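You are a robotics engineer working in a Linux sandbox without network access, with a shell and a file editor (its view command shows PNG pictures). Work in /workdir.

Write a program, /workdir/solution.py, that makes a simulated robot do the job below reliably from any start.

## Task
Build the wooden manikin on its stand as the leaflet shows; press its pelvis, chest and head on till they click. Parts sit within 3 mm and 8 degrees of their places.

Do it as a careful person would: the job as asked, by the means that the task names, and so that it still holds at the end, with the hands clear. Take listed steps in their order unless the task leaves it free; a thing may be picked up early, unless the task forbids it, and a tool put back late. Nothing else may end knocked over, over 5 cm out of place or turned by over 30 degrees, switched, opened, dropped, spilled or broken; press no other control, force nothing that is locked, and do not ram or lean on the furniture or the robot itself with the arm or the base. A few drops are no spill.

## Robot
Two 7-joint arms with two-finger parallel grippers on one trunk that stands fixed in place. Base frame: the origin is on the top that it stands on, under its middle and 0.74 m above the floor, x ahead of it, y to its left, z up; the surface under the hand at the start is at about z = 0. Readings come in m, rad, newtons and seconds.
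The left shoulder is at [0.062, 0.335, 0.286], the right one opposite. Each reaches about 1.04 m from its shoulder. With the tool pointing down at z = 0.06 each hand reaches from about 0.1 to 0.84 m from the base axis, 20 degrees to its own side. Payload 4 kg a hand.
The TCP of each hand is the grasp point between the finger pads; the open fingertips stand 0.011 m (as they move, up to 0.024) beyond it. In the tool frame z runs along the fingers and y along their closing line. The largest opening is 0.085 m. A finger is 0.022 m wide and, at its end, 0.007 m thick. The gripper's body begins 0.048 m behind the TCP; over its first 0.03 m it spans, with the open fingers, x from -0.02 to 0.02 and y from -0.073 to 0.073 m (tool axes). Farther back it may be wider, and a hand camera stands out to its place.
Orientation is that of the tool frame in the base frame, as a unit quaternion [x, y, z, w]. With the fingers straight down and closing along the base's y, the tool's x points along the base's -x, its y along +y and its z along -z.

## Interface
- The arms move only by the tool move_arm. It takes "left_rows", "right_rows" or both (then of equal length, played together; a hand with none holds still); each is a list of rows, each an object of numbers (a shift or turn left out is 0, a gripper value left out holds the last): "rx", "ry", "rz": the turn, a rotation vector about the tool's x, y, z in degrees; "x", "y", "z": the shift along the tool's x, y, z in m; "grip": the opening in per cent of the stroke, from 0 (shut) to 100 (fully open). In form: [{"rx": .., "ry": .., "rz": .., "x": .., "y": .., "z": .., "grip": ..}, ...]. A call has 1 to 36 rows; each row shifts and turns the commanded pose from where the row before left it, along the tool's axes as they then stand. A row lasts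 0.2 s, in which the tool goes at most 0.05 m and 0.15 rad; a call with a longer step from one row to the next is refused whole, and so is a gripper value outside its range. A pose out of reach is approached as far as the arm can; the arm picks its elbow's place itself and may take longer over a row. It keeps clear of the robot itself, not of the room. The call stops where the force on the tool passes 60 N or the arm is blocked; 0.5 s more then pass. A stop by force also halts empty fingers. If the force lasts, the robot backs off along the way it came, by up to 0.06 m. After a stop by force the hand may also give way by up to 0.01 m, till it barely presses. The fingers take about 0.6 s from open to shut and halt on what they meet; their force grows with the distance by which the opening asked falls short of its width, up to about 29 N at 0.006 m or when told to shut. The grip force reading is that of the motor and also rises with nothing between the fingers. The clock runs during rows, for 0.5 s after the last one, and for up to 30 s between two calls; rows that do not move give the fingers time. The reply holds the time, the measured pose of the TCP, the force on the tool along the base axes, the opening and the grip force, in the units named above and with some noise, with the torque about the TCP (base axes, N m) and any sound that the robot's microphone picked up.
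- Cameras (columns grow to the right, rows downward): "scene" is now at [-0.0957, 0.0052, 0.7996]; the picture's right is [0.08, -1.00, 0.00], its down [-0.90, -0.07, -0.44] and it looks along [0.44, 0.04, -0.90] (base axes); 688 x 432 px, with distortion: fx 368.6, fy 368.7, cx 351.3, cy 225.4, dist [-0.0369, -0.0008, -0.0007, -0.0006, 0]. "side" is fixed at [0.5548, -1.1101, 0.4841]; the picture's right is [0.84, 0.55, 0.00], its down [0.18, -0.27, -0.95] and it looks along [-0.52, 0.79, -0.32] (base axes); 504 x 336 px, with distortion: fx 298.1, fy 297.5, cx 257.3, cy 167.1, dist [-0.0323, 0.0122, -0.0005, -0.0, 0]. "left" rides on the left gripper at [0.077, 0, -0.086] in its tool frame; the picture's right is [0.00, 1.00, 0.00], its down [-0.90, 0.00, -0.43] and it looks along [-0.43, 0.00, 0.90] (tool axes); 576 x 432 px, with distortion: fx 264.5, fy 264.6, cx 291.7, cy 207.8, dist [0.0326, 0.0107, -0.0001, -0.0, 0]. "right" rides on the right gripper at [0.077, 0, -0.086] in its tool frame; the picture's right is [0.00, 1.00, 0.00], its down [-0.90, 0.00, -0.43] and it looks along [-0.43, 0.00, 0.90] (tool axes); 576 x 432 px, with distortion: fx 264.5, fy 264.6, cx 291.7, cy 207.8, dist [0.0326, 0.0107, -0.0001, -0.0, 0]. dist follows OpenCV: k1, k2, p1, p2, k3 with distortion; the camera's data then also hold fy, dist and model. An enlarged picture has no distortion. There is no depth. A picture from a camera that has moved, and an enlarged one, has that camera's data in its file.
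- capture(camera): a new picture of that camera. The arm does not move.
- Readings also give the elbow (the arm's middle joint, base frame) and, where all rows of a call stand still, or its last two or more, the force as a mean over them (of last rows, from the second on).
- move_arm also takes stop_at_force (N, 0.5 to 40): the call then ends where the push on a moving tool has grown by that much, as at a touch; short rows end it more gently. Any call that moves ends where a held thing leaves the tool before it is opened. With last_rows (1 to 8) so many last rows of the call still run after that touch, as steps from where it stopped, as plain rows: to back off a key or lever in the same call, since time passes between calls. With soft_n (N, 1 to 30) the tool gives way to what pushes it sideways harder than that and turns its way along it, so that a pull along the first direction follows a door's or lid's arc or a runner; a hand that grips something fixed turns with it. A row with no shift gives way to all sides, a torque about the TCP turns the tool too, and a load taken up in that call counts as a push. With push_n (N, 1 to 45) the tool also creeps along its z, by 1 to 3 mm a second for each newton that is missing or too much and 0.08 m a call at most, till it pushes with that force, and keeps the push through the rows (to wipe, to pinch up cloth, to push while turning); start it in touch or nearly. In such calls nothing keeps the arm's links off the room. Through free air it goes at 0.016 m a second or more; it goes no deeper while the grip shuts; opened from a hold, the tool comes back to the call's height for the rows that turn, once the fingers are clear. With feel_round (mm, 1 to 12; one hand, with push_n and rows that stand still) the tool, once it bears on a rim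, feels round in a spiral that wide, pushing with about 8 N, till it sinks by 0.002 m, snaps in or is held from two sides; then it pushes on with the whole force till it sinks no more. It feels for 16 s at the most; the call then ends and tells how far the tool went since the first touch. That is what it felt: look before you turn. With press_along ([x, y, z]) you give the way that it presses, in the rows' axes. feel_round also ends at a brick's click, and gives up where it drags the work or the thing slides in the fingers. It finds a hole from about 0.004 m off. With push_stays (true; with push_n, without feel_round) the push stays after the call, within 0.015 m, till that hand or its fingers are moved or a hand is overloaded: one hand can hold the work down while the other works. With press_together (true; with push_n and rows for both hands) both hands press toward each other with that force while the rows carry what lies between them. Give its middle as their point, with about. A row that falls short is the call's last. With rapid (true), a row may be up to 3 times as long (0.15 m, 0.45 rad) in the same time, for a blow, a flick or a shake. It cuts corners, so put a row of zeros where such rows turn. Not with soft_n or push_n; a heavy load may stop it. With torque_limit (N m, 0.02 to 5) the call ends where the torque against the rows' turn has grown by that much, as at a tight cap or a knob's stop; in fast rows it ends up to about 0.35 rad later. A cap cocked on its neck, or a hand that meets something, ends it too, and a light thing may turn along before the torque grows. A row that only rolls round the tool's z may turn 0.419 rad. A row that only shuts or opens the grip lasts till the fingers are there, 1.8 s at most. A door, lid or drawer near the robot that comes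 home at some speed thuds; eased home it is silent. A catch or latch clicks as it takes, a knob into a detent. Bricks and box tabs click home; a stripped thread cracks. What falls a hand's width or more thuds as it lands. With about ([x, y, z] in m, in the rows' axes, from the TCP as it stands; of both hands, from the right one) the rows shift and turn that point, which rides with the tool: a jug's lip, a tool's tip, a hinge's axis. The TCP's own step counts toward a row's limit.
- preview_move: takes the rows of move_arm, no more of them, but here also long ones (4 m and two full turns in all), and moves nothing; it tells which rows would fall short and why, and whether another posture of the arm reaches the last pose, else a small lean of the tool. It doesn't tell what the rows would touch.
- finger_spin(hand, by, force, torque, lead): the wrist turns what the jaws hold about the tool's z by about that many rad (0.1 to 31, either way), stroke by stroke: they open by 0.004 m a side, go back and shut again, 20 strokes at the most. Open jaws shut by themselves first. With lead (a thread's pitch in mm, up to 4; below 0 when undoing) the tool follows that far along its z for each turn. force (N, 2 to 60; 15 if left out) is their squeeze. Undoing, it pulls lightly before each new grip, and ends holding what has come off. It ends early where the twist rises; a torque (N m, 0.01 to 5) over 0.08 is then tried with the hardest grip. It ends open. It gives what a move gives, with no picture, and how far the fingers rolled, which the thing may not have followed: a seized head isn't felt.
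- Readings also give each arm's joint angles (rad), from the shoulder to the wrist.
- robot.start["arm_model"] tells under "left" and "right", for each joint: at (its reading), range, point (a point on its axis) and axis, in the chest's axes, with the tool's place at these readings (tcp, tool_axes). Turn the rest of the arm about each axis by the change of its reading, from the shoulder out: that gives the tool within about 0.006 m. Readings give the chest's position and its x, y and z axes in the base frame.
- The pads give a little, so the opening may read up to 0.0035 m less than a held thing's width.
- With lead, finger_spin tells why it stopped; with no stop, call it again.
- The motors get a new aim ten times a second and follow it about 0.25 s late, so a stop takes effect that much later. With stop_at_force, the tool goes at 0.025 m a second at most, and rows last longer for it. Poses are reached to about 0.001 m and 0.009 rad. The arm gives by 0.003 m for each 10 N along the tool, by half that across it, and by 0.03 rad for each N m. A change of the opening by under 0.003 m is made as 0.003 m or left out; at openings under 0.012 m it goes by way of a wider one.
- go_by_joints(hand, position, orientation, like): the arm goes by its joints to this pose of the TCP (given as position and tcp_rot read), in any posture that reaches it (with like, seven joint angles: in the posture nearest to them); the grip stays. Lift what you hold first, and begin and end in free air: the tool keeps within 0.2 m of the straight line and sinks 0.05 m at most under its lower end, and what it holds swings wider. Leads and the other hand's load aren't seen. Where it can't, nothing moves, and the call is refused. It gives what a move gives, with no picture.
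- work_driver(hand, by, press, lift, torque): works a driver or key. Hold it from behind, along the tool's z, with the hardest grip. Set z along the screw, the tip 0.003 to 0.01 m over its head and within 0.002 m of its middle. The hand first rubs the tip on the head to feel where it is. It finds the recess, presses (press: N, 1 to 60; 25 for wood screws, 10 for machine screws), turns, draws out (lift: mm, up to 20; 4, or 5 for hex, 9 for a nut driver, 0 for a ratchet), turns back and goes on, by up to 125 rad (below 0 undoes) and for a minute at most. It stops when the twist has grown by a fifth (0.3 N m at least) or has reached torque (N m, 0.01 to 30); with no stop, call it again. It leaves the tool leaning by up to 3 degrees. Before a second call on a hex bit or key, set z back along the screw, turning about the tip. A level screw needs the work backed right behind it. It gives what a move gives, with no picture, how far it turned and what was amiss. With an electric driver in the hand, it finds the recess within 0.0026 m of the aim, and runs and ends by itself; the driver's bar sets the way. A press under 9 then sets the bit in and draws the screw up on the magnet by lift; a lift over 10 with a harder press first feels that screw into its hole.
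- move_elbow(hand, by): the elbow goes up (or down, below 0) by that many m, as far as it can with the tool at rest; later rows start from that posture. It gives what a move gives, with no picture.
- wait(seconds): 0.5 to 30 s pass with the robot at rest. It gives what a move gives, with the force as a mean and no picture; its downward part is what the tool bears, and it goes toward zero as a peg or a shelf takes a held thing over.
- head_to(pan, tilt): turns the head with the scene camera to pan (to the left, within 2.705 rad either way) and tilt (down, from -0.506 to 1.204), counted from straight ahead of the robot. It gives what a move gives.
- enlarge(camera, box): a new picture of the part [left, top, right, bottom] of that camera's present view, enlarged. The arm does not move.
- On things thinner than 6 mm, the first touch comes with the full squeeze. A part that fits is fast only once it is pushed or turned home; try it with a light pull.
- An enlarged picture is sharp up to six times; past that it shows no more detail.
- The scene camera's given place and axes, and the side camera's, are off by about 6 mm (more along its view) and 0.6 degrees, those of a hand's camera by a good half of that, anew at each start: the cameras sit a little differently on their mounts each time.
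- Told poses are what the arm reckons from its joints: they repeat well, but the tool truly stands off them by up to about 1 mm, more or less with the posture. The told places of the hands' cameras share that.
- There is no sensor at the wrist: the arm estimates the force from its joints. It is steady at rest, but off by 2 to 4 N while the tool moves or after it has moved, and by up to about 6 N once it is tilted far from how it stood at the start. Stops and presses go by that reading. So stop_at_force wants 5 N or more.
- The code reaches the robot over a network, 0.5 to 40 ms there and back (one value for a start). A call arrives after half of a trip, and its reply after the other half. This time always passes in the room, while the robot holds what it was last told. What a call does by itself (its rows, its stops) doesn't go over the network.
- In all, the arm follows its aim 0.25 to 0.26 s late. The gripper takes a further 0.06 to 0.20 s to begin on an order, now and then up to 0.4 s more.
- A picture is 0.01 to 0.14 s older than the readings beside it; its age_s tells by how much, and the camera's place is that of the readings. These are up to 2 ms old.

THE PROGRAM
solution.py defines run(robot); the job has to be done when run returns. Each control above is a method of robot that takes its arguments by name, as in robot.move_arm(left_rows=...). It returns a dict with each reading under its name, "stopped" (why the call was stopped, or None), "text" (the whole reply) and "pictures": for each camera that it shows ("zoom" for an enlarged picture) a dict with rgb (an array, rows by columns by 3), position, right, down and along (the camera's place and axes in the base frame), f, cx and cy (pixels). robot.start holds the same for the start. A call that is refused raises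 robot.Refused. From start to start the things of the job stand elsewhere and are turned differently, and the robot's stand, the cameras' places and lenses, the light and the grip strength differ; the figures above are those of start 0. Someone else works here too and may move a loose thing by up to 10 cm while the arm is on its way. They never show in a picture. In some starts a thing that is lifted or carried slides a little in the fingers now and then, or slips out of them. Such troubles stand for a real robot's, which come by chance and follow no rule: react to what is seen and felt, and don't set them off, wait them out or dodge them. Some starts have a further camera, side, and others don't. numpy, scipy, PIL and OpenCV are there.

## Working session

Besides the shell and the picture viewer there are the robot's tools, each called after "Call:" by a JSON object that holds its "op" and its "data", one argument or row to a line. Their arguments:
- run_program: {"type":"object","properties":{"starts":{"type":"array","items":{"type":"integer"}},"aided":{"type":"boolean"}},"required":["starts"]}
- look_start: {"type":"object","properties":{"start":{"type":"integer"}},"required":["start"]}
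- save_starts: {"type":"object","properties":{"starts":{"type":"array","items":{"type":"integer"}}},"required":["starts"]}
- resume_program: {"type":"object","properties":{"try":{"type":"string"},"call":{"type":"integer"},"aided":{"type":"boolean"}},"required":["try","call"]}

Start 0 reads:
t: 0.0
left_position: [0.4562, 0.0549, 0.2645]
left_tcp_rot: [0.0, 1.0, 0.0, 0.0]
left_contact_force: [0.0, 0.0, 0.0]
left_torque: [0.0, 0.0, 0.0]
left_finger_gap: 0.0851
left_grip_force: 0.0
left_joint angles: [0.382, 0.475, -0.353, 1.408, 0.164, 1.288, 2.396]
left_elbow: [0.239, 0.264, 0.661]
right_position: [0.462, -0.4245, 0.2662]
right_tcp_rot: [0.001, 1.0, 0.001, 0.0]
right_contact_force: [0.0, 0.0, 0.0]
right_torque: [0.0, 0.0, 0.0]
right_finger_gap: 0.0851
right_grip_force: 0.0
right_joint angles: [0.494, 0.403, 1.037, 1.676, -0.363, 1.272, -2.527]
right_elbow: [0.2138, -0.2568, 0.6711]
chest position: [0.0001, -0.0, 0.2858]
chest axes: [[1.0, 0.0, 0.0], [0.0, 1.0, 0.0], [0.0, 0.0, 1.0]]
head pan, tilt: [0.082, 1.117]
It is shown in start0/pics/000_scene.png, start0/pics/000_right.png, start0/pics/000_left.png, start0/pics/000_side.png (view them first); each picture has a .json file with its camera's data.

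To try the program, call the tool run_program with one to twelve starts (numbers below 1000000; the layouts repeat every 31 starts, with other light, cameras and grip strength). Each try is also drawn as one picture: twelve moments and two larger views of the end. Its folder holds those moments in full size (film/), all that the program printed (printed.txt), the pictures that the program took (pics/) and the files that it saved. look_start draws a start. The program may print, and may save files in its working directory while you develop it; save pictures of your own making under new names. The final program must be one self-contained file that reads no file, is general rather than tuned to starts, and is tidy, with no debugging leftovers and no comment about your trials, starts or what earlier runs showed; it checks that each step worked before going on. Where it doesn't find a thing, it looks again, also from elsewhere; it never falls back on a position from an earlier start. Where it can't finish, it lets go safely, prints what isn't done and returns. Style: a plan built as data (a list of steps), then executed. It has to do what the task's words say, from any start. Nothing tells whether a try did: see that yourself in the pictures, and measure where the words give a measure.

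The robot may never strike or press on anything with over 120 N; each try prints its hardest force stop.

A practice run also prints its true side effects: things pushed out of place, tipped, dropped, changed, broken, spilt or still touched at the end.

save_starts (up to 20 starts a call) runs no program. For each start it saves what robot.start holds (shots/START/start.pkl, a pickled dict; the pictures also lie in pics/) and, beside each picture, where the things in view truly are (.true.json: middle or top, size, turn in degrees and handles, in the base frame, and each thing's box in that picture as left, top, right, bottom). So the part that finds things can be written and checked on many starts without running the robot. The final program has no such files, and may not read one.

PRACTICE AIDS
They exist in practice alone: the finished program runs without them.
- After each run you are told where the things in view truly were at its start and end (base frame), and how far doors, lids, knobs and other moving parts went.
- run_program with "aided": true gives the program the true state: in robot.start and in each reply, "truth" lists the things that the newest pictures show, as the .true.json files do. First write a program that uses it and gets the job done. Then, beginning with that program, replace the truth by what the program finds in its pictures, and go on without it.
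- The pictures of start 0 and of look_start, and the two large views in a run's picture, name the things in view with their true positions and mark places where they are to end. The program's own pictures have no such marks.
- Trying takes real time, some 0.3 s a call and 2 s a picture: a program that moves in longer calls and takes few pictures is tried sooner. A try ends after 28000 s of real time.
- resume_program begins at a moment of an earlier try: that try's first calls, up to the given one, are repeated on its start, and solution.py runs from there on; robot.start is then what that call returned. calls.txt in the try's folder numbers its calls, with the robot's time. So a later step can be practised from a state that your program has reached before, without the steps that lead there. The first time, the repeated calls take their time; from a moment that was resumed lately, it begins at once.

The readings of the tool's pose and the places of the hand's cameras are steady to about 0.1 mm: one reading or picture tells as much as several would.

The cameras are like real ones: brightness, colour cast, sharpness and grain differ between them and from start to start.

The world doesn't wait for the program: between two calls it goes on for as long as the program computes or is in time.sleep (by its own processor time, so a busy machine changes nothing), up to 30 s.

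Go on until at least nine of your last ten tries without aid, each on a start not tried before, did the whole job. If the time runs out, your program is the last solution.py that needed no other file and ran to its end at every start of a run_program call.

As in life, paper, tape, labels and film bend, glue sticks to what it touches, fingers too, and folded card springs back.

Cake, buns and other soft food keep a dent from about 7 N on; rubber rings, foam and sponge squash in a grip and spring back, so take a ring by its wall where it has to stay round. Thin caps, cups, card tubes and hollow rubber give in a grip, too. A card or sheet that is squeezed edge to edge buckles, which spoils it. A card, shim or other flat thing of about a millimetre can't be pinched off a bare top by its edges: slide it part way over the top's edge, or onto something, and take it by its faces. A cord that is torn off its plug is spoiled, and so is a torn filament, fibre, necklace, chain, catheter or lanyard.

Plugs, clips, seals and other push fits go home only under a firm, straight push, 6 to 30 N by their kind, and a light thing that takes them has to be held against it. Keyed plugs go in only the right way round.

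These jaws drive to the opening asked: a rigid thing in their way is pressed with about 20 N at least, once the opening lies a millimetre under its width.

```bash
cd /workdir; ls -laR . | head -50; for f in start0/pics/*.json; do echo $f; cat $f; echo; done; nproc; free -g; python3 -V
```

```text
.:
total 16
drwxr-xr-x  4 agent agent 4096 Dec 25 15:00 .
drwxr-xr-x 22 root  root  4096 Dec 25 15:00 ..
drwxr-xr-x  2 agent agent 4096 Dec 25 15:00 pics
drwxr-xr-x  3 agent agent 4096 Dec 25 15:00 start0

./pics:
total 8
drwxr-xr-x 2 agent agent 4096 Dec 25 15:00 .
drwxr-xr-x 4 agent agent 4096 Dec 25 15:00 ..

./start0:
total 12
drwxr-xr-x 3 agent agent 4096 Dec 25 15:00 .
drwxr-xr-x 4 agent agent 4096 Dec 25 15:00 ..
drwxr-xr-x 2 agent agent 4096 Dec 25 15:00 pics

./start0/pics:
total 1412
drwxr-xr-x 2 agent agent   4096 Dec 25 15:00 .
drwxr-xr-x 3 agent agent   4096 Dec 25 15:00 ..
-rw-r--r-- 1 agent agent    271 Jan  1  1970 000_left.json
-rw-r--r-- 1 agent agent 333222 Jan  1  1970 000_left.png
-rw-r--r-- 1 agent agent    271 Jan  1  1970 000_right.json
-rw-r--r-- 1 agent agent 370661 Jan  1  1970 000_right.png
-rw-r--r-- 1 agent agent    279 Jan  1  1970 000_scene.json
-rw-r--r-- 1 agent agent 423871 Jan  1  1970 000_scene.png
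-rw-r--r-- 1 agent agent    275 Jan  1  1970 000_side.json
-rw-r--r-- 1 agent agent 286329 Jan  1  1970 000_side.png
start0/pics/000_left.json
{"position": [0.3811, 0.0554, 0.3501], "right": [0.0006, 1.0, 0.0007], "down": [0.9031, -0.0008, 0.4294], "along": [0.4294, 0.0005, -0.9031], "f": 264.5, "cx": 291.7, "cy": 207.8, "fy": 264.6, "dist": [0.0326, 0.0107, -0.0001, -0.0, 0], "model": "radial", "age_s": 0.109}
start0/pics/000_right.json
{"position": [0.3842, -0.4242, 0.3518], "right": [0.003, 1.0, 0.0022], "down": [0.9031, -0.0036, 0.4295], "along": [0.4295, 0.0007, -0.9031], "f": 264.5, "cx": 291.7, "cy": 207.8, "fy": 264.6, "dist": [0.0326, 0.0107, -0.0001, -0.0, 0], "model": "radial", "age_s": 0.117}
start0/pics/000_scene.json
{"position": [-0.0957, 0.0052, 0.7996], "right": [0.0814, -0.9967, 0.0], "down": [-0.8955, -0.0732, -0.439], "along": [0.4376, 0.0358, -0.8985], "f": 368.6, "cx": 351.3, "cy": 225.4, "fy": 368.7, "dist": [-0.0369, -0.0008, -0.0007, -0.0006, 0], "model": "radial", "age_s": 0.109}
start0/pics/000_side.json
{"position": [0.5548, -1.1101, 0.4841], "right": [0.8362, 0.5484, 0.0], "down": [0.1754, -0.2674, -0.9475], "along": [-0.5196, 0.7923, -0.3198], "f": 298.1, "cx": 257.3, "cy": 167.1, "fy": 297.5, "dist": [-0.0323, 0.0122, -0.0005, -0.0, 0], "model": "radial", "age_s": 0.115}
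2
               total        used        free      shared  buff/cache   available
Mem:               3           0           3           0           0           3
Swap:              0           0           0
Python 3.13.15
```

View /workdir/start0/pics/000_scene.png

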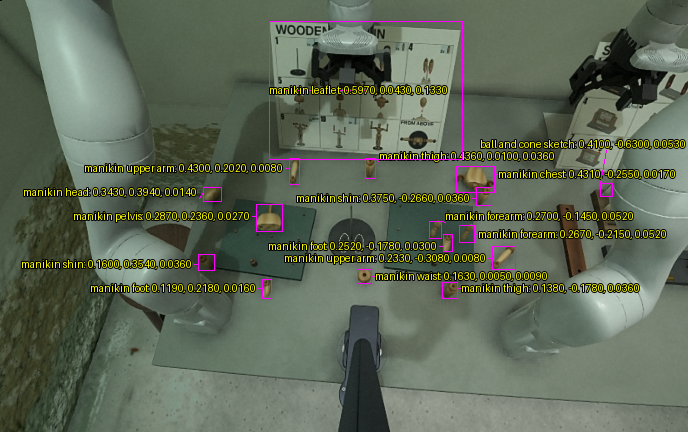

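View /workdir/start0/pics/000_right.png

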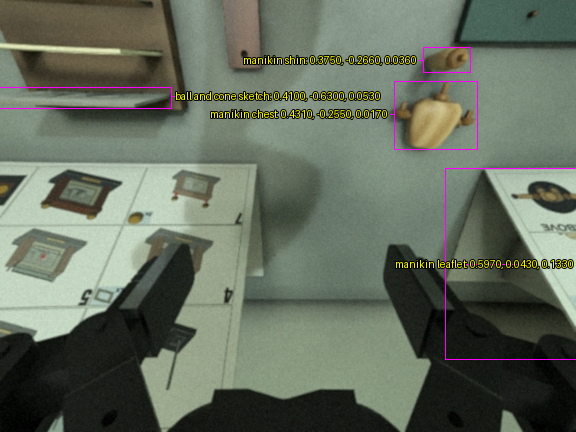

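View /workdir/start0/pics/000_left.png

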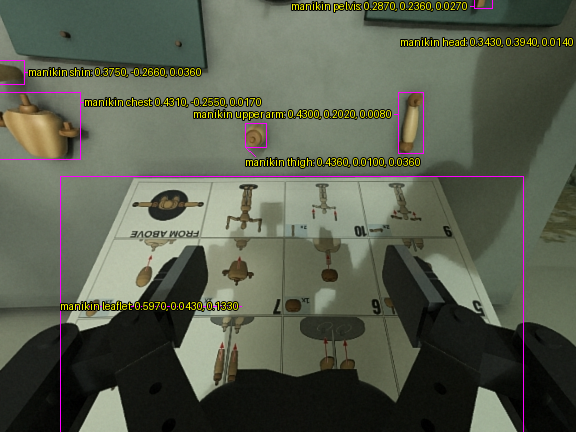

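View /workdir/start0/pics/000_side.png

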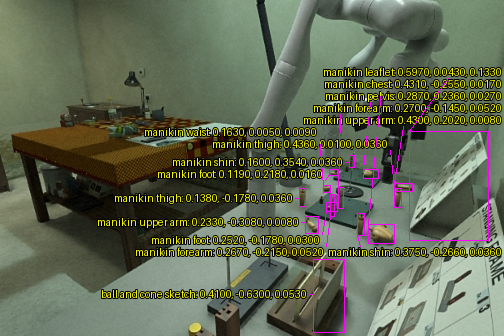

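Call:
{"op": "save_starts", "data": {
  "starts": [0,1,2,3,4,5,6,7,8,9,10,11,12,13,14,15]
}}

```text
shots/0: start.pkl, pics/000_scene.true.json, pics/000_right.true.json, pics/000_left.true.json, pics/000_side.true.json
shots/1: start.pkl, pics/000_scene.true.json, pics/000_right.true.json, pics/000_left.true.json, pics/000_side.true.json
shots/2: start.pkl, pics/000_scene.true.json, pics/000_right.true.json, pics/000_left.true.json, pics/000_side.true.json
shots/3: start.pkl, pics/000_scene.true.json, pics/000_right.true.json, pics/000_left.true.json, pics/000_side.true.json
shots/4: start.pkl, pics/000_scene.true.json, pics/000_right.true.json, pics/000_left.true.json, pics/000_side.true.json
shots/5: start.pkl, pics/000_scene.true.json, pics/000_right.true.json, pics/000_left.true.json, pics/000_side.true.json
shots/6: start.pkl, pics/000_scene.true.json, pics/000_right.true.json, pics/000_left.true.json, pics/000_side.true.json
shots/7: start.pkl, pics/000_scene.true.json, pics/000_right.true.json, pics/000_left.true.json, pics/000_side.true.json
shots/8: start.pkl, pics/000_scene.true.json, pics/000_right.true.json, pics/000_left.true.json, pics/000_side.true.json
shots/9: start.pkl, pics/000_scene.true.json, pics/000_right.true.json, pics/000_left.true.json, pics/000_side.true.json
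shots/10: start.pkl, pics/000_scene.true.json, pics/000_right.true.json, pics/000_left.true.json, pics/000_side.true.json
shots/11: start.pkl, pics/000_scene.true.json, pics/000_right.true.json, pics/000_left.true.json, pics/000_side.true.json
shots/12: start.pkl, pics/000_scene.true.json, pics/000_right.true.json, pics/000_left.true.json, pics/000_side.true.json
shots/13: start.pkl, pics/000_scene.true.json, pics/000_right.true.json, pics/000_left.true.json, pics/000_side.true.json
shots/14: start.pkl, pics/000_scene.true.json, pics/000_right.true.json, pics/000_left.true.json, pics/000_side.true.json
shots/15: start.pkl, pics/000_scene.true.json, pics/000_right.true.json, pics/000_left.true.json, pics/000_side.true.json
```

```bash
cd /workdir; ls -R shots/0; cat shots/0/pics/000_scene.true.json; echo; python3 -c "
import pickle,pprint
d=pickle.load(open('shots/0/start.pkl','rb'))
for k,v in d.items():
    if k=='pictures':
        for c,p in v.items(): print(c,{a:(b if a!='rgb' else b.shape) for a,b in p.items()})
    else: print(k,':',v)
"; pip list 2>/dev/null
```

```text
shots/0:
pics
start.pkl

shots/0/pics:
000_left.json
000_left.png
000_left.true.json
000_right.json
000_right.png
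000_right.true.json
000_scene.json
000_scene.png
000_scene.true.json
000_side.json
000_side.png
000_side.true.json
{"time_s": 0.0, "things": [{"name": "manikin foot", "centre": [0.119, 0.218, 0.016], "size": [0.018, 0.04, 0.032], "yaw": -93.0, "tilt": 0, "foot_top_z": [0.0, 0.032], "box": [262, 279, 271, 298]}, {"name": "manikin shin", "centre": [0.16, 0.354, 0.036], "size": [0.02, 0.02, 0.071], "yaw": 27.0, "tilt": 0, "foot_top_z": [0.0, 0.071], "box": [198, 254, 214, 270]}, {"name": "manikin thigh", "centre": [0.436, 0.01, 0.036], "size": [0.024, 0.024, 0.071], "yaw": 178.0, "tilt": 0, "foot_top_z": [0.0, 0.071], "box": [365, 158, 375, 178]}, {"name": "manikin foot", "centre": [0.252, -0.178, 0.03], "size": [0.018, 0.04, 0.032], "yaw": -100.0, "tilt": 0, "foot_top_z": [0.014, 0.046], "box": [443, 234, 452, 251]}, {"name": "manikin shin", "centre": [0.375, -0.266, 0.036], "size": [0.02, 0.02, 0.071], "yaw": -169.0, "tilt": 0, "foot_top_z": [0.0, 0.071], "box": [476, 187, 491, 205]}, {"name": "manikin thigh", "centre": [0.138, -0.178, 0.036], "size": [0.024, 0.024, 0.071], "yaw": -170.0, "tilt": 0, "foot_top_z": [0.0, 0.071], "box": [442, 282, 457, 298]}, {"name": "manikin waist", "centre": [0.163, 0.005, 0.009], "size": [0.029, 0.029, 0.018], "yaw": -112.0, "tilt": 0, "foot_top_z": [0.0, 0.018], "box": [357, 269, 371, 283]}, {"name": "manikin upper arm", "centre": [0.43, 0.202, 0.008], "size": [0.072, 0.018, 0.027], "yaw": -179.0, "tilt": 12, "foot_top_z": [-0.013, 0.028], "box": [289, 158, 299, 184]}, {"name": "manikin forearm", "centre": [0.27, -0.145, 0.052], "size": [0.015, 0.015, 0.076], "yaw": -93.0, "tilt": 0, "foot_top_z": [0.014, 0.09], "box": [429, 221, 441, 238]}, {"name": "manikin upper arm", "centre": [0.233, -0.308, 0.008], "size": [0.072, 0.018, 0.027], "yaw":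 137.0, "tilt": 12, "foot_top_z": [-0.013, 0.028], "box": [492, 246, 515, 269]}, {"name": "manikin forearm", "centre": [0.267, -0.215, 0.052], "size": [0.015, 0.015, 0.076], "yaw": -93.0, "tilt": 0, "foot_top_z": [0.014, 0.09], "box": [459, 225, 474, 242]}, {"name": "manikin pelvis", "centre": [0.287, 0.236, 0.027], "size": [0.058, 0.032, 0.063], "yaw": 97.0, "tilt": 99, "foot_top_z": [0.005, 0.049], "box": [256, 204, 282, 231]}, {"name": "manikin chest", "centre": [0.431, -0.255, 0.017], "size": [0.094, 0.034, 0.071], "yaw": -97.0, "tilt": 84, "foot_top_z": [-0.007, 0.04], "box": [456, 166, 494, 192]}, {"name": "manikin head", "centre": [0.343, 0.394, 0.014], "size": [0.03, 0.03, 0.044], "yaw": 33.0, "tilt": 80, "foot_top_z": [-0.009, 0.038], "box": [203, 187, 221, 201]}, {"name": "manikin leaflet", "centre": [0.597, 0.043, 0.133], "size": [0.42, 0.193, 0.265], "yaw": -90.0, "tilt": 0, "foot_top_z": [0.0, 0.265], "box": [269, 21, 462, 159]}, {"name": "ball and cone sketch", "centre": [0.41, -0.63, 0.053], "size": [0.14, 0.003, 0.096], "yaw": -90.0, "tilt": 3, "foot_top_z": [0.005, 0.101], "box": [600, 183, 612, 196]}]}
stopped : None
text : t: 0.0
left_position: [0.4562, 0.0549, 0.2645]
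left_tcp_rot: [0.0, 1.0, 0.0, 0.0]
left_contact_force: [0.0, 0.0, 0.0]
left_torque: [0.0, 0.0, 0.0]
left_finger_gap: 0.0851
left_grip_force: 0.0
left_joint angles: [0.382, 0.475, -0.353, 1.408, 0.164, 1.288, 2.396]
left_elbow: [0.239, 0.264, 0.661]
right_position: [0.462, -0.4245, 0.2662]
right_tcp_rot: [0.001, 1.0, 0.001, 0.0]
right_contact_force: [0.0, 0.0, 0.0]
right_torque: [0.0, 0.0, 0.0]
right_finger_gap: 0.0851
right_grip_force: 0.0
right_joint angles: [0.494, 0.403, 1.037, 1.676, -0.363, 1.272, -2.527]
right_elbow: [0.2138, -0.2568, 0.6711]
chest position: [0.0001, -0.0, 0.2858]
chest axes: [[1.0, 0.0, 0.0], [0.0, 1.0, 0.0], [0.0, 0.0, 1.0]]
head pan, tilt: [0.082, 1.117]
t : 0.0
left_position : [0.4562, 0.0549, 0.2645]
left_tcp_rot : [0.0, 1.0, 0.0, 0.0]
left_contact_force : [0.0, 0.0, 0.0]
left_torque : [0.0, 0.0, 0.0]
left_finger_gap : 0.0851
left_grip_force : 0.0
left_joint angles : [0.382, 0.475, -0.353, 1.408, 0.164, 1.288, 2.396]
left_elbow : [0.239, 0.264, 0.661]
right_position : [0.462, -0.4245, 0.2662]
right_tcp_rot : [0.001, 1.0, 0.001, 0.0]
right_contact_force : [0.0, 0.0, 0.0]
right_torque : [0.0, 0.0, 0.0]
right_finger_gap : 0.0851
right_grip_force : 0.0
right_joint angles : [0.494, 0.403, 1.037, 1.676, -0.363, 1.272, -2.527]
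right_elbow : [0.2138, -0.2568, 0.6711]
chest position : [0.0001, -0.0, 0.2858]
chest axes : [[1.0, 0.0, 0.0], [0.0, 1.0, 0.0], [0.0, 0.0, 1.0]]
head pan, tilt : [0.082, 1.117]
scene {'position': array([-0.0957,  0.0052,  0.7996]), 'right': array([ 0.0814, -0.9967,  0.    ]), 'down': array([-0.8955, -0.0732, -0.439 ]), 'along': array([ 0.4376,  0.0358, -0.8985]), 'f': 368.6, 'cx': 351.3, 'cy': 225.4, 'fy': 368.7, 'dist': array([-0.0369, -0.0008, -0.0007, -0.0006,  0.    ]), 'model': 'radial', 'age_s': 0.109, 'rgb': (432, 688, 3)}
right {'position': array([ 0.3842, -0.4242,  0.3518]), 'right': array([0.003 , 1.    , 0.0022]), 'down': array([ 0.9031, -0.0036,  0.4295]), 'along': array([ 4.295e-01,  7.000e-04, -9.031e-01]), 'f': 264.5, 'cx': 291.7, 'cy': 207.8, 'fy': 264.6, 'dist': array([ 0.0326,  0.0107, -0.0001, -0.    ,  0.    ]), 'model': 'radial', 'age_s': 0.117, 'rgb': (432, 576, 3)}
left {'position': array([0.3811, 0.0554, 0.3501]), 'right': array([6.e-04, 1.e+00, 7.e-04]), 'down': array([ 9.031e-01, -8.000e-04,  4.294e-01]), 'along': array([ 4.294e-01,  5.000e-04, -9.031e-01]), 'f': 264.5, 'cx': 291.7, 'cy': 207.8, 'fy': 264.6, 'dist': array([ 0.0326,  0.0107, -0.0001, -0.    ,  0.    ]), 'model': 'radial', 'age_s': 0.109, 'rgb': (432, 576, 3)}
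side {'position': array([ 0.5548, -1.1101,  0.4841]), 'right': array([0.8362, 0.5484, 0.    ]), 'down': array([ 0.1754, -0.2674, -0.9475]), 'along': array([-0.5196,  0.7923, -0.3198]), 'f': 298.1, 'cx': 257.3, 'cy': 167.1, 'fy': 297.5, 'dist': array([-0.0323,  0.0122, -0.0005, -0.    ,  0.    ]), 'model': 'radial', 'age_s': 0.115, 'rgb': (336, 504, 3)}
arm_model : {'left': {'at': [0.38205, 0.4749, -0.35203, 1.40883, 0.16476, 1.28735, 2.39704], 'range': [[-3.05433, 3.05433], [-2.19911, 2.19911], [-3.05433, 3.05433], [0.03491, 2.53073], [-3.05433, 3.05433], [-2.04204, 2.04204], [-3.05433, 3.05433]], 'point': [[0.06, 0.33, -0.1283], [0.062, 0.335, 0.0], [0.1536, 0.305, 0.1871], [0.2389, 0.2643, 0.3752], [0.382, 0.124, 0.3178], [0.4566, 0.0549, 0.2881], [0.4564, 0.0548, 0.1207]], 'axis': [[0.0, 0.0, -1.0], [0.3728, 0.9279, 0.0], [0.4243, -0.1705, 0.8893], [0.6345, 0.7567, -0.1577], [0.706, -0.6504, -0.2802], [0.6775, 0.7355, -0.0002], [-0.0006, 0.0002, -1.0]], 'slides': [False, False, False, False, False, False, False], 'tcp': [0.4563, 0.0549, -0.0214], 'tool_axes': [[-1.0, -0.0001, 0.0006], [-0.0001, 1.0, 0.0002], [-0.0006, 0.0002, -1.0]]}, 'right': {'at': [0.49358, 0.40335, 1.03673, 1.67621, -0.36285, 1.27182, -2.52654], 'range': [[-3.05433, 3.05433], [-2.19911, 2.19911], [-3.05433, 3.05433], [0.03491, 2.53073], [-3.05433, 3.05433], [-2.04204, 2.04204], [-3.05433, 3.05433]], 'point': [[0.06, -0.33, -0.1283], [0.0625, -0.3347, 0.0], [0.1383, -0.3012, 0.1935], [0.2139, -0.2569, 0.3849], [0.3792, -0.3668, 0.3211], [0.4619, -0.4252, 0.2898], [0.4619, -0.4248, 0.1224]], 'axis': [[0.0, 0.0, 1.0], [-0.4737, 0.8807, 0.0], [-0.3456, -0.1859, -0.9198], [0.456, 0.8234, -0.3378], [-0.7792, 0.5528, 0.2955], [0.579, 0.8154, 0.0014], [0.0, -0.0017, 1.0]], 'slides': [False, False, False,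 False, False, False, False], 'tcp': [0.4619, -0.4246, -0.0197], 'tool_axes': [[-1.0, 0.0025, 0.0], [0.0025, 1.0, 0.0017], [0.0, 0.0017, -1.0]]}}
```

```bash
cd /workdir; mkdir -p tmp; cat > tmp/mont.py <<'E'
import sys,cv2,numpy as np
def mont(files,cols,out,scale=1.0,size=None):
    ims=[cv2.imread(f) if isinstance(f,str) else f for f in files]
    if size is None: size=(int(max(i.shape[1] for i in ims)*scale),int(max(i.shape[0] for i in ims)*scale))
    o=[]
    for i in ims:
        s=min(size[0]/i.shape[1],size[1]/i.shape[0])
        j=cv2.resize(i,(int(i.shape[1]*s),int(i.shape[0]*s)),interpolation=cv2.INTER_AREA if s<1 else cv2.INTER_CUBIC)
        c=np.zeros((size[1],size[0],3),np.uint8); c[:j.shape[0],:j.shape[1]]=j; o.append(c)
    while len(o)%cols: o.append(np.zeros_like(o[0]))
    cv2.imwrite(out,np.vstack([np.hstack(o[k:k+cols]) for k in range(0,len(o),cols)]))
if __name__=='__main__':
    mont(sys.argv[4:],int(sys.argv[2]),sys.argv[1],float(sys.argv[3]))
E
python3 tmp/mont.py tmp/m.png 3 1 shots/{0,1,2,3,4,5,6,7,8}/pics/000_scene.png; pip list 2>/dev/null; python3 -c "import cv2,scipy,numpy;print(cv2.__version__,scipy.__version__,numpy.__version__)"; which gcc g++ clang
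```

```text
4.12.0 1.16.1 2.3.5which: no gcc in (/usr/local/sbin:/usr/local/bin:/usr/sbin:/usr/bin:/sbin:/bin)
which: no g++ in (/usr/local/sbin:/usr/local/bin:/usr/sbin:/usr/bin:/sbin:/bin)
which: no clang in (/usr/local/sbin:/usr/local/bin:/usr/sbin:/usr/bin:/sbin:/bin)
```

View /workdir/tmp/m.png

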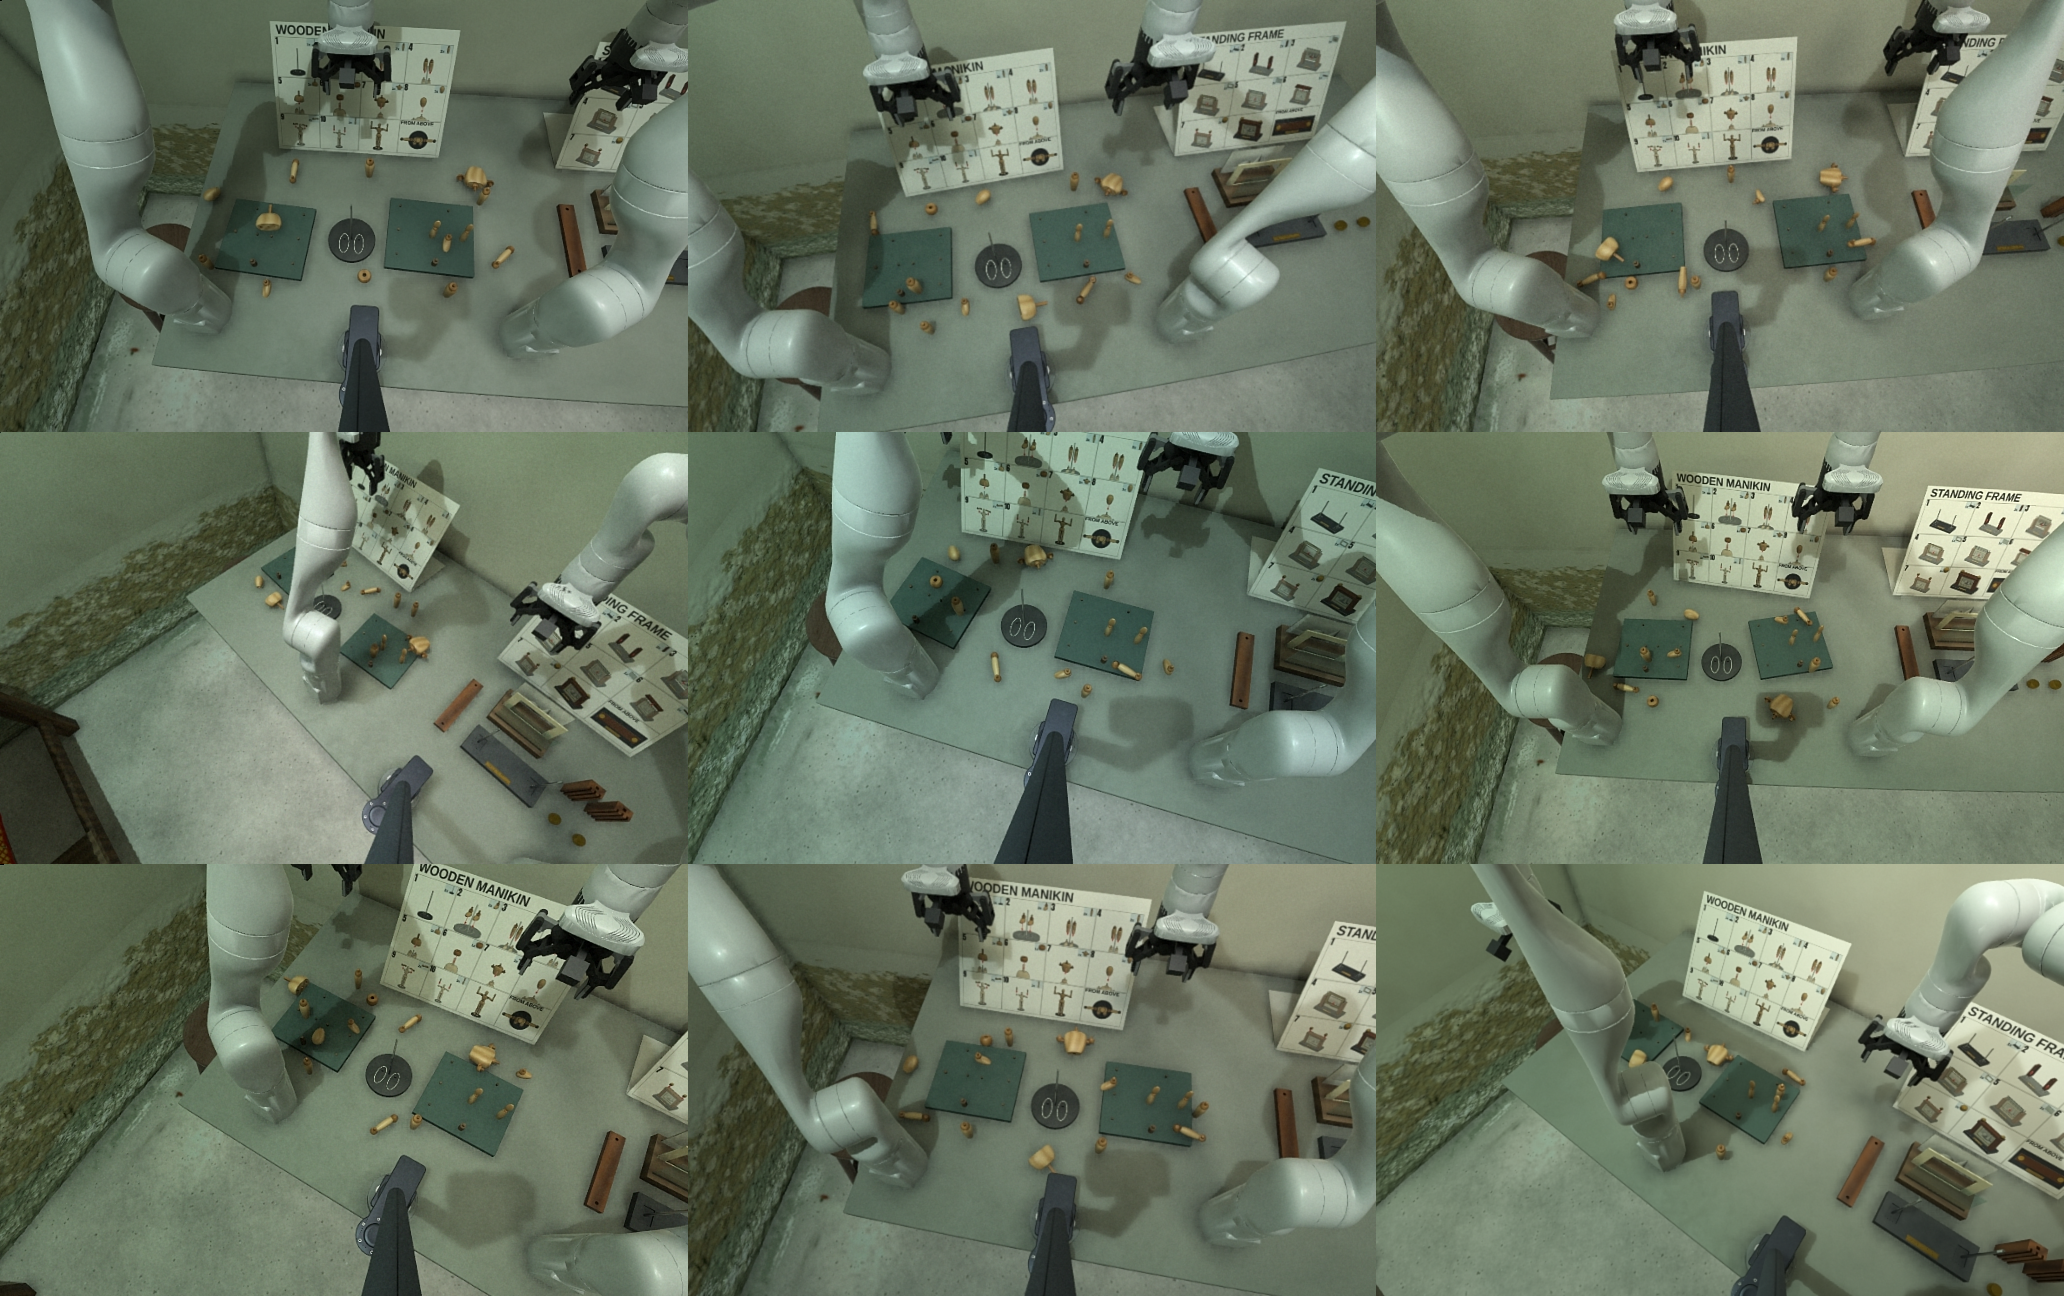

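```bash
cd /workdir; python3 - <<'E'
import json,glob
for s in range(16):
    seen={}
    for c in ['scene','left','right','side']:
        try: d=json.load(open(f'shots/{s}/pics/000_{c}.true.json'))
        except: continue
        for t in d['things']: seen[(t['name'],tuple(t['centre']))]=t
    print('--',s, len(seen))
    for k,t in sorted(seen.items()):
        print('  ',t['name'].replace('manikin ',''),t['centre'],t['size'],t['yaw'],t['tilt'],t['foot_top_z'],{a:b for a,b in t.items() if a not in('name','centre','size','yaw','tilt','foot_top_z','box')} or '') if s<5 else None
E
```

```text
-- 0 16
   ball and cone sketch [0.41, -0.63, 0.053] [0.14, 0.003, 0.096] -90.0 3 [0.005, 0.101] 
   chest [0.431, -0.255, 0.017] [0.094, 0.034, 0.071] -97.0 84 [-0.007, 0.04] 
   foot [0.119, 0.218, 0.016] [0.018, 0.04, 0.032] -93.0 0 [0.0, 0.032] 
   foot [0.252, -0.178, 0.03] [0.018, 0.04, 0.032] -100.0 0 [0.014, 0.046] 
   forearm [0.267, -0.215, 0.052] [0.015, 0.015, 0.076] -93.0 0 [0.014, 0.09] 
   forearm [0.27, -0.145, 0.052] [0.015, 0.015, 0.076] -93.0 0 [0.014, 0.09] 
   head [0.343, 0.394, 0.014] [0.03, 0.03, 0.044] 33.0 80 [-0.009, 0.038] 
   leaflet [0.597, 0.043, 0.133] [0.42, 0.193, 0.265] -90.0 0 [0.0, 0.265] 
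   pelvis [0.287, 0.236, 0.027] [0.058, 0.032, 0.063] 97.0 99 [0.005, 0.049] 
   shin [0.16, 0.354, 0.036] [0.02, 0.02, 0.071] 27.0 0 [0.0, 0.071] 
   shin [0.375, -0.266, 0.036] [0.02, 0.02, 0.071] -169.0 0 [0.0, 0.071] 
   thigh [0.138, -0.178, 0.036] [0.024, 0.024, 0.071] -170.0 0 [0.0, 0.071] 
   thigh [0.436, 0.01, 0.036] [0.024, 0.024, 0.071] 178.0 0 [0.0, 0.071] 
   upper arm [0.233, -0.308, 0.008] [0.072, 0.018, 0.027] 137.0 12 [-0.013, 0.028] 
   upper arm [0.43, 0.202, 0.008] [0.072, 0.018, 0.027] -179.0 12 [-0.013, 0.028] 
   waist [0.163, 0.005, 0.009] [0.029, 0.029, 0.018] -112.0 0 [0.0, 0.018] 
-- 1 16
   chest [0.417, -0.27, 0.017] [0.094, 0.034, 0.071] -128.0 84 [-0.007, 0.04] 
   foot [0.163, 0.123, 0.016] [0.018, 0.04, 0.032] -94.0 0 [0.0, 0.032] 
   foot [0.168, -0.261, 0.016] [0.018, 0.04, 0.032] -32.0 0 [0.0, 0.032] 
   forearm [0.281, -0.223, 0.052] [0.015, 0.015, 0.076] -90.0 0 [0.014, 0.09] 
   forearm [0.281, -0.153, 0.052] [0.015, 0.015, 0.076] -90.0 0 [0.014, 0.09] 
   head [0.438, 0.059, 0.014] [0.03, 0.03, 0.044] 89.0 80 [-0.006, 0.034] 
   leaflet [0.584, 0.053, 0.133] [0.42, 0.193, 0.265] -87.0 0 [0.0, 0.265] 
   pelvis [0.14, -0.027, 0.013] [0.058, 0.032, 0.063] 6.0 99 [-0.009, 0.035] 
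   shin [0.121, 0.199, 0.036] [0.02, 0.02, 0.071] -40.0 0 [0.0, 0.071] 
   shin [0.174, 0.264, 0.036] [0.02, 0.02, 0.071] 56.0 0 [0.0, 0.071] 
   thigh [0.213, 0.222, 0.05] [0.024, 0.024, 0.071] 73.0 0 [0.014, 0.085] 
   thigh [0.435, -0.176, 0.036] [0.024, 0.024, 0.071] 158.0 0 [0.0, 0.071] 
   upper arm [0.158, -0.15, 0.008] [0.072, 0.018, 0.027] -42.0 12 [-0.013, 0.028] 
   upper arm [0.409, 0.337, 0.008] [0.072, 0.018, 0.027] 9.0 12 [-0.013, 0.028] 
   waist [0.427, 0.192, 0.009] [0.029, 0.029, 0.018] -45.0 0 [0.0, 0.018] 
   peg board [0.283, -0.15, 0.021] [0.2, 0.18, 0.042] -90.0 0 [0.0, 0.042] 
-- 2 16
   ball and cone sketch [0.36, -0.68, 0.053] [0.14, 0.003, 0.096] -90.0 3 [0.005, 0.101] 
   chest [0.38, -0.305, 0.017] [0.094, 0.034, 0.071] -10.0 84 [-0.007, 0.04] 
   foot [0.09, 0.259, 0.016] [0.018, 0.04, 0.032] 91.0 0 [0.0, 0.032] 
   foot [0.336, -0.095, 0.007] [0.018, 0.04, 0.032] -81.0 97 [-0.004, 0.019] 
   forearm [0.236, -0.244, 0.052] [0.015, 0.015, 0.076] -88.0 0 [0.014, 0.09] 
   forearm [0.238, -0.314, 0.052] [0.015, 0.015, 0.076] -88.0 0 [0.014, 0.09] 
   head [0.39, 0.138, 0.014] [0.03, 0.03, 0.044] 74.0 80 [-0.008, 0.035] 
   leaflet [0.542, 0.011, 0.133] [0.42, 0.193, 0.265] -88.0 0 [0.0, 0.265] 
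   pelvis [0.199, 0.257, 0.027] [0.058, 0.032, 0.063] -37.0 99 [0.005, 0.049] 
   shin [0.123, 0.095, 0.014] [0.02, 0.02, 0.071] -81.0 105 [-0.009, 0.037] 
   shin [0.396, -0.034, 0.036] [0.02, 0.02, 0.071] 34.0 0 [0.0, 0.071] 
   thigh [0.114, -0.242, 0.036] [0.024, 0.024, 0.071] -38.0 0 [0.0, 0.071] 
   thigh [0.115, 0.063, 0.036] [0.024, 0.024, 0.071] -9.0 0 [0.0, 0.071] 
   upper arm [0.142, 0.308, 0.014] [0.072, 0.018, 0.027] 106.0 1 [0.0, 0.028] 
   upper arm [0.192, -0.337, 0.021] [0.072, 0.018, 0.027] 93.0 21 [-0.004, 0.045] 
   waist [0.129, 0.215, 0.009] [0.029, 0.029, 0.018] 137.0 0 [0.0, 0.018] 
-- 3 16
   chest [0.339, 0.223, 0.031] [0.094, 0.034, 0.071] -105.0 84 [0.007, 0.054] 
   foot [0.361, 0.556, 0.016] [0.018, 0.04, 0.032] -101.0 0 [0.0, 0.032] 
   foot [0.428, 0.647, 0.016] [0.018, 0.04, 0.032] -143.0 0 [0.0, 0.032] 
   forearm [0.265, 0.296, 0.052] [0.015, 0.015, 0.076] -84.0 0 [0.014, 0.09] 
   forearm [0.272, 0.226, 0.052] [0.015, 0.015, 0.076] -84.0 0 [0.014, 0.09] 
   head [0.159, 0.784, 0.014] [0.03, 0.03, 0.044] 131.0 82 [-0.01, 0.038] 
   leaflet [0.61, 0.588, 0.133] [0.42, 0.193, 0.265] -94.0 0 [0.0, 0.265] 
   pelvis [0.147, 0.664, 0.013] [0.058, 0.032, 0.063] 2.0 99 [-0.009, 0.035] 
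   shin [0.396, 0.814, 0.036] [0.02, 0.02, 0.071] -78.0 0 [0.0, 0.071] 
   shin [0.437, 0.316, 0.036] [0.02, 0.02, 0.071] -104.0 0 [0.0, 0.071] 
   thigh [0.227, 0.298, 0.05] [0.024, 0.024, 0.071] 167.0 0 [0.014, 0.085] 
   thigh [0.425, 0.38, 0.036] [0.024, 0.024, 0.071] 95.0 0 [0.0, 0.071] 
   upper arm [0.311, 0.718, 0.022] [0.072, 0.018, 0.027] 78.0 12 [0.001, 0.042] 
   upper arm [0.408, 0.481, 0.008] [0.072, 0.018, 0.027] 148.0 12 [-0.013, 0.028] 
   waist [0.163, 0.587, 0.009] [0.029, 0.029, 0.018] 111.0 0 [0.0, 0.018] 
   window mount [0.37, -0.13, 0.053] [0.14, 0.003, 0.096] -90.0 3 [0.005, 0.101] 
-- 4 16
   chest [0.433, 0.166, 0.017] [0.094, 0.034, 0.071] -59.0 84 [-0.007, 0.04] 
   foot [0.16, 0.02, 0.016] [0.018, 0.04, 0.032] -153.0 0 [0.0, 0.032] 
   foot [0.246, -0.206, 0.016] [0.018, 0.04, 0.032] 113.0 0 [0.0, 0.032] 
   forearm [0.281, -0.123, 0.052] [0.015, 0.015, 0.076] -90.0 0 [0.014, 0.09] 
   forearm [0.281, -0.053, 0.052] [0.015, 0.015, 0.076] -90.0 0 [0.014, 0.09] 
   head [0.389, 0.369, 0.014] [0.03, 0.03, 0.044] -61.0 82 [-0.01, 0.038] 
   leaflet [0.577, 0.177, 0.133] [0.42, 0.193, 0.265] -85.0 0 [0.0, 0.265] 
   pelvis [0.142, 0.453, 0.013] [0.058, 0.032, 0.063] 137.0 99 [-0.009, 0.035] 
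   shin [0.127, -0.038, 0.036] [0.02, 0.02, 0.071] -107.0 0 [0.0, 0.071] 
   shin [0.413, -0.024, 0.036] [0.02, 0.02, 0.071] 36.0 0 [0.0, 0.071] 
   thigh [0.234, 0.293, 0.05] [0.024, 0.024, 0.071] -178.0 0 [0.014, 0.085] 
   thigh [0.406, 0.263, 0.036] [0.024, 0.024, 0.071] 113.0 0 [0.0, 0.071] 
   upper arm [0.132, 0.17, 0.008] [0.072, 0.018, 0.027] -154.0 12 [-0.013, 0.028] 
   upper arm [0.203, -0.115, 0.022] [0.072, 0.018, 0.027] -105.0 12 [0.001, 0.042] 
   waist [0.293, 0.376, 0.023] [0.029, 0.029, 0.018] 55.0 0 [0.014, 0.032] 
   peg board [0.283, -0.05, 0.021] [0.2, 0.18, 0.042] -90.0 0 [0.0, 0.042] 
-- 5 16
-- 6 16
-- 7 16
-- 8 16
-- 9 16
-- 10 16
-- 11 16
-- 12 16
-- 13 16
-- 14 16
-- 15 16
```

```bash
cd /workdir; cat > solution.py <<'E'
import numpy as np
def run(robot):
    print([m for m in dir(robot) if not m.startswith('_')])
    r=robot.move_arm(left_rows=[{"y":0.05}]*6, right_rows=[{}]*6)
    print(r['text']); print(r.keys()); print({k:v['rgb'].shape for k,v in r['pictures'].items()})
    r=robot.enlarge(camera='scene',box=[265,15,465,160]); print(r['text']); print({k:(v if k!='rgb' else v.shape) for k,v in r['pictures']['zoom'].items()})
    for box in ([265,30,370,100],[360,30,465,100],[265,90,370,160],[360,90,465,160],[310,195,400,270],[380,190,490,285],[210,190,320,285]):
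        r=robot.enlarge(camera='scene',box=box)
E
```

```text
(no output)
```

Call:
{"op": "run_program", "data": {
  "starts": [0],
  "aided": true
}}

```text
start 0: the program ran to its end; ended at 2 s after 9 calls; force stops 0; side effects: none; picture: runs/002_start0/film.png
truly, at the start (base frame, m): manikin foot middle [0.119, 0.218, 0.016], turned -93.0 degrees; manikin shin middle [0.16, 0.354, 0.036], turned 27.0 degrees; manikin thigh middle [0.436, 0.01, 0.036], turned 178.0 degrees; manikin foot middle [0.252, -0.178, 0.03], turned -100.0 degrees; manikin shin middle [0.375, -0.266, 0.036], turned -169.0 degrees; manikin thigh middle [0.138, -0.178, 0.036], turned -170.0 degrees; manikin waist middle [0.163, 0.005, 0.009], turned -112.0 degrees; manikin upper arm middle [0.43, 0.202, 0.008], turned -179.0 degrees; manikin forearm middle [0.27, -0.145, 0.052], turned -93.0 degrees; manikin upper arm middle [0.233, -0.308, 0.008], turned 137.0 degrees; manikin forearm middle [0.267, -0.215, 0.052], turned -93.0 degrees; manikin pelvis middle [0.287, 0.236, 0.027], turned 97.0 degrees; manikin chest middle [0.431, -0.255, 0.017], turned -97.0 degrees; manikin head middle [0.343, 0.394, 0.014], turned 33.0 degrees; manikin leaflet middle [0.597, 0.043, 0.133], turned -90.0 degrees; ball and cone sketch middle [0.41, -0.63, 0.053], turned -90.0 degrees
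truly, at the end (base frame, m): manikin foot middle [0.119, 0.218, 0.016], turned -93.0 degrees; manikin shin middle [0.16, 0.354, 0.036], turned 27.0 degrees; manikin thigh middle [0.436, 0.01, 0.036], turned 178.0 degrees; manikin foot middle [0.252, -0.178, 0.03], turned -100.0 degrees; manikin shin middle [0.375, -0.266, 0.036], turned -169.0 degrees; manikin thigh middle [0.138, -0.178, 0.036], turned -170.0 degrees; manikin waist middle [0.163, 0.005, 0.009], turned -112.0 degrees; manikin upper arm middle [0.43, 0.202, 0.008], turned -179.0 degrees; manikin forearm middle [0.27, -0.145, 0.052], turned -93.0 degrees; manikin upper arm middle [0.233, -0.308, 0.008], turned 137.0 degrees; manikin forearm middle [0.267, -0.215, 0.052], turned -93.0 degrees; manikin pelvis middle [0.287, 0.236, 0.027], turned 97.0 degrees; manikin chest middle [0.431, -0.255, 0.017], turned -97.0 degrees; manikin head middle [0.343, 0.394, 0.014], turned 33.0 degrees; ball and cone sketch middle [0.41, -0.63, 0.053], turned -90.0 degrees; window mount middle [0.37, -0.63, 0.053], turned -90.0 degrees
['Refused', 'start']
t: 1.9
left_position: [0.4564, 0.3556, 0.2645]
left_tcp_rot: [0.001, 1.0, -0.001, 0.0]
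left_contact_force: [0.0, -1.1, -0.7]
left_torque: [0.21, -0.03, -0.12]
left_finger_gap: 0.0851
left_grip_force: 0.0
left_joint angles: [-0.435, 0.293, -0.478, 1.691, 0.141, 1.192, 3.065]
left_elbow: [0.1649, 0.3861, 0.6888]
right_position: [0.462, -0.4245, 0.2661]
right_tcp_rot: [0.002, 1.0, 0.001, 0.0]
right_contact_force: [-0.6, -0.9, -0.3]
right_torque: [-0.01, -0.12, 0.04]
right_finger_gap: 0.0851
right_grip_force: 0.2
right_joint angles: [0.492, 0.403, 1.037, 1.676, -0.363, 1.272, -2.525]
right_elbow: [0.2138, -0.2568, 0.6711]
left joints allow a turn about the tool's z of: [0.0, -6.283]
right joints allow a turn about the tool's z of: [1.222, -6.109]
chest position: [0.0001, -0.0, 0.2858]
chest axes: [[1.0, 0.0001, 0.0], [-0.0001, 1.0, 0.0], [0.0, 0.0, 1.0]]
head pan, tilt: [0.082, 1.117]
dict_keys(['stopped', 'text', 't', 'left_position', 'left_tcp_rot', 'left_contact_force', 'left_torque', 'left_finger_gap', 'left_grip_force', 'left_joint angles', 'left_elbow', 'right_position', 'right_tcp_rot', 'right_contact_force', 'right_torque', 'right_finger_gap', 'right_grip_force', 'right_joint angles', 'right_elbow', "left joints allow a turn about the tool's z of", "right joints allow a turn about the tool's z of", 'chest position', 'chest axes', 'head pan, tilt', 'truth', 'pictures'])
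{}
2.92 times; it has an f, cx and cy of its own
{'position': array([-0.0957,  0.0052,  0.7996]), 'right': array([ 0.0815, -0.9967,  0.    ]), 'down': array([-0.8955, -0.0732, -0.439 ]), 'along': array([ 0.4376,  0.0358, -0.8985]), 'f': 1077.5, 'cx': 302.6, 'cy': 624.3, 'age_s': 0.094, 'rgb': (433, 688, 3)}
```

```bash
cd /workdir; ls -R runs; cat runs/002_start0/calls.txt; python3 tmp/mont.py tmp/m.png 2 1.3 $(ls runs/002_start0/pics/*zoom*.png | head -5 | tail -4); python3 tmp/mont.py tmp/m2.png 2 1.3 $(ls runs/002_start0/pics/*zoom*.png | sed -n '1p;6,8p')
```

```text
runs:
002_start0

runs/002_start0:
calls.txt
film
film.png
pics
printed.txt
solution.py

runs/002_start0/film:
00_0s.png
01_0s.png
02_0s.png
03_0s.png
04_0s.png
05_0s.png
06_2s.png
07_2s.png
08_2s.png
09_2s.png
10_2s.png
11_2s.png

runs/002_start0/pics:
000_left.json
000_left.png
000_right.json
000_right.png
000_scene.json
000_scene.png
000_side.json
000_side.png
002_zoom.json
002_zoom.png
003_zoom.json
003_zoom.png
004_zoom.json
004_zoom.png
005_zoom.json
005_zoom.png
006_zoom.json
006_zoom.png
007_zoom.json
007_zoom.png
008_zoom.json
008_zoom.png
009_zoom.json
009_zoom.png
1 1.9 s move_arm
2 2.0 s enlarge
3 2.0 s enlarge
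4 2.1 s enlarge
5 2.1 s enlarge
6 2.1 s enlarge
7 2.2 s enlarge
8 2.2 s enlarge
9 2.3 s enlarge
```

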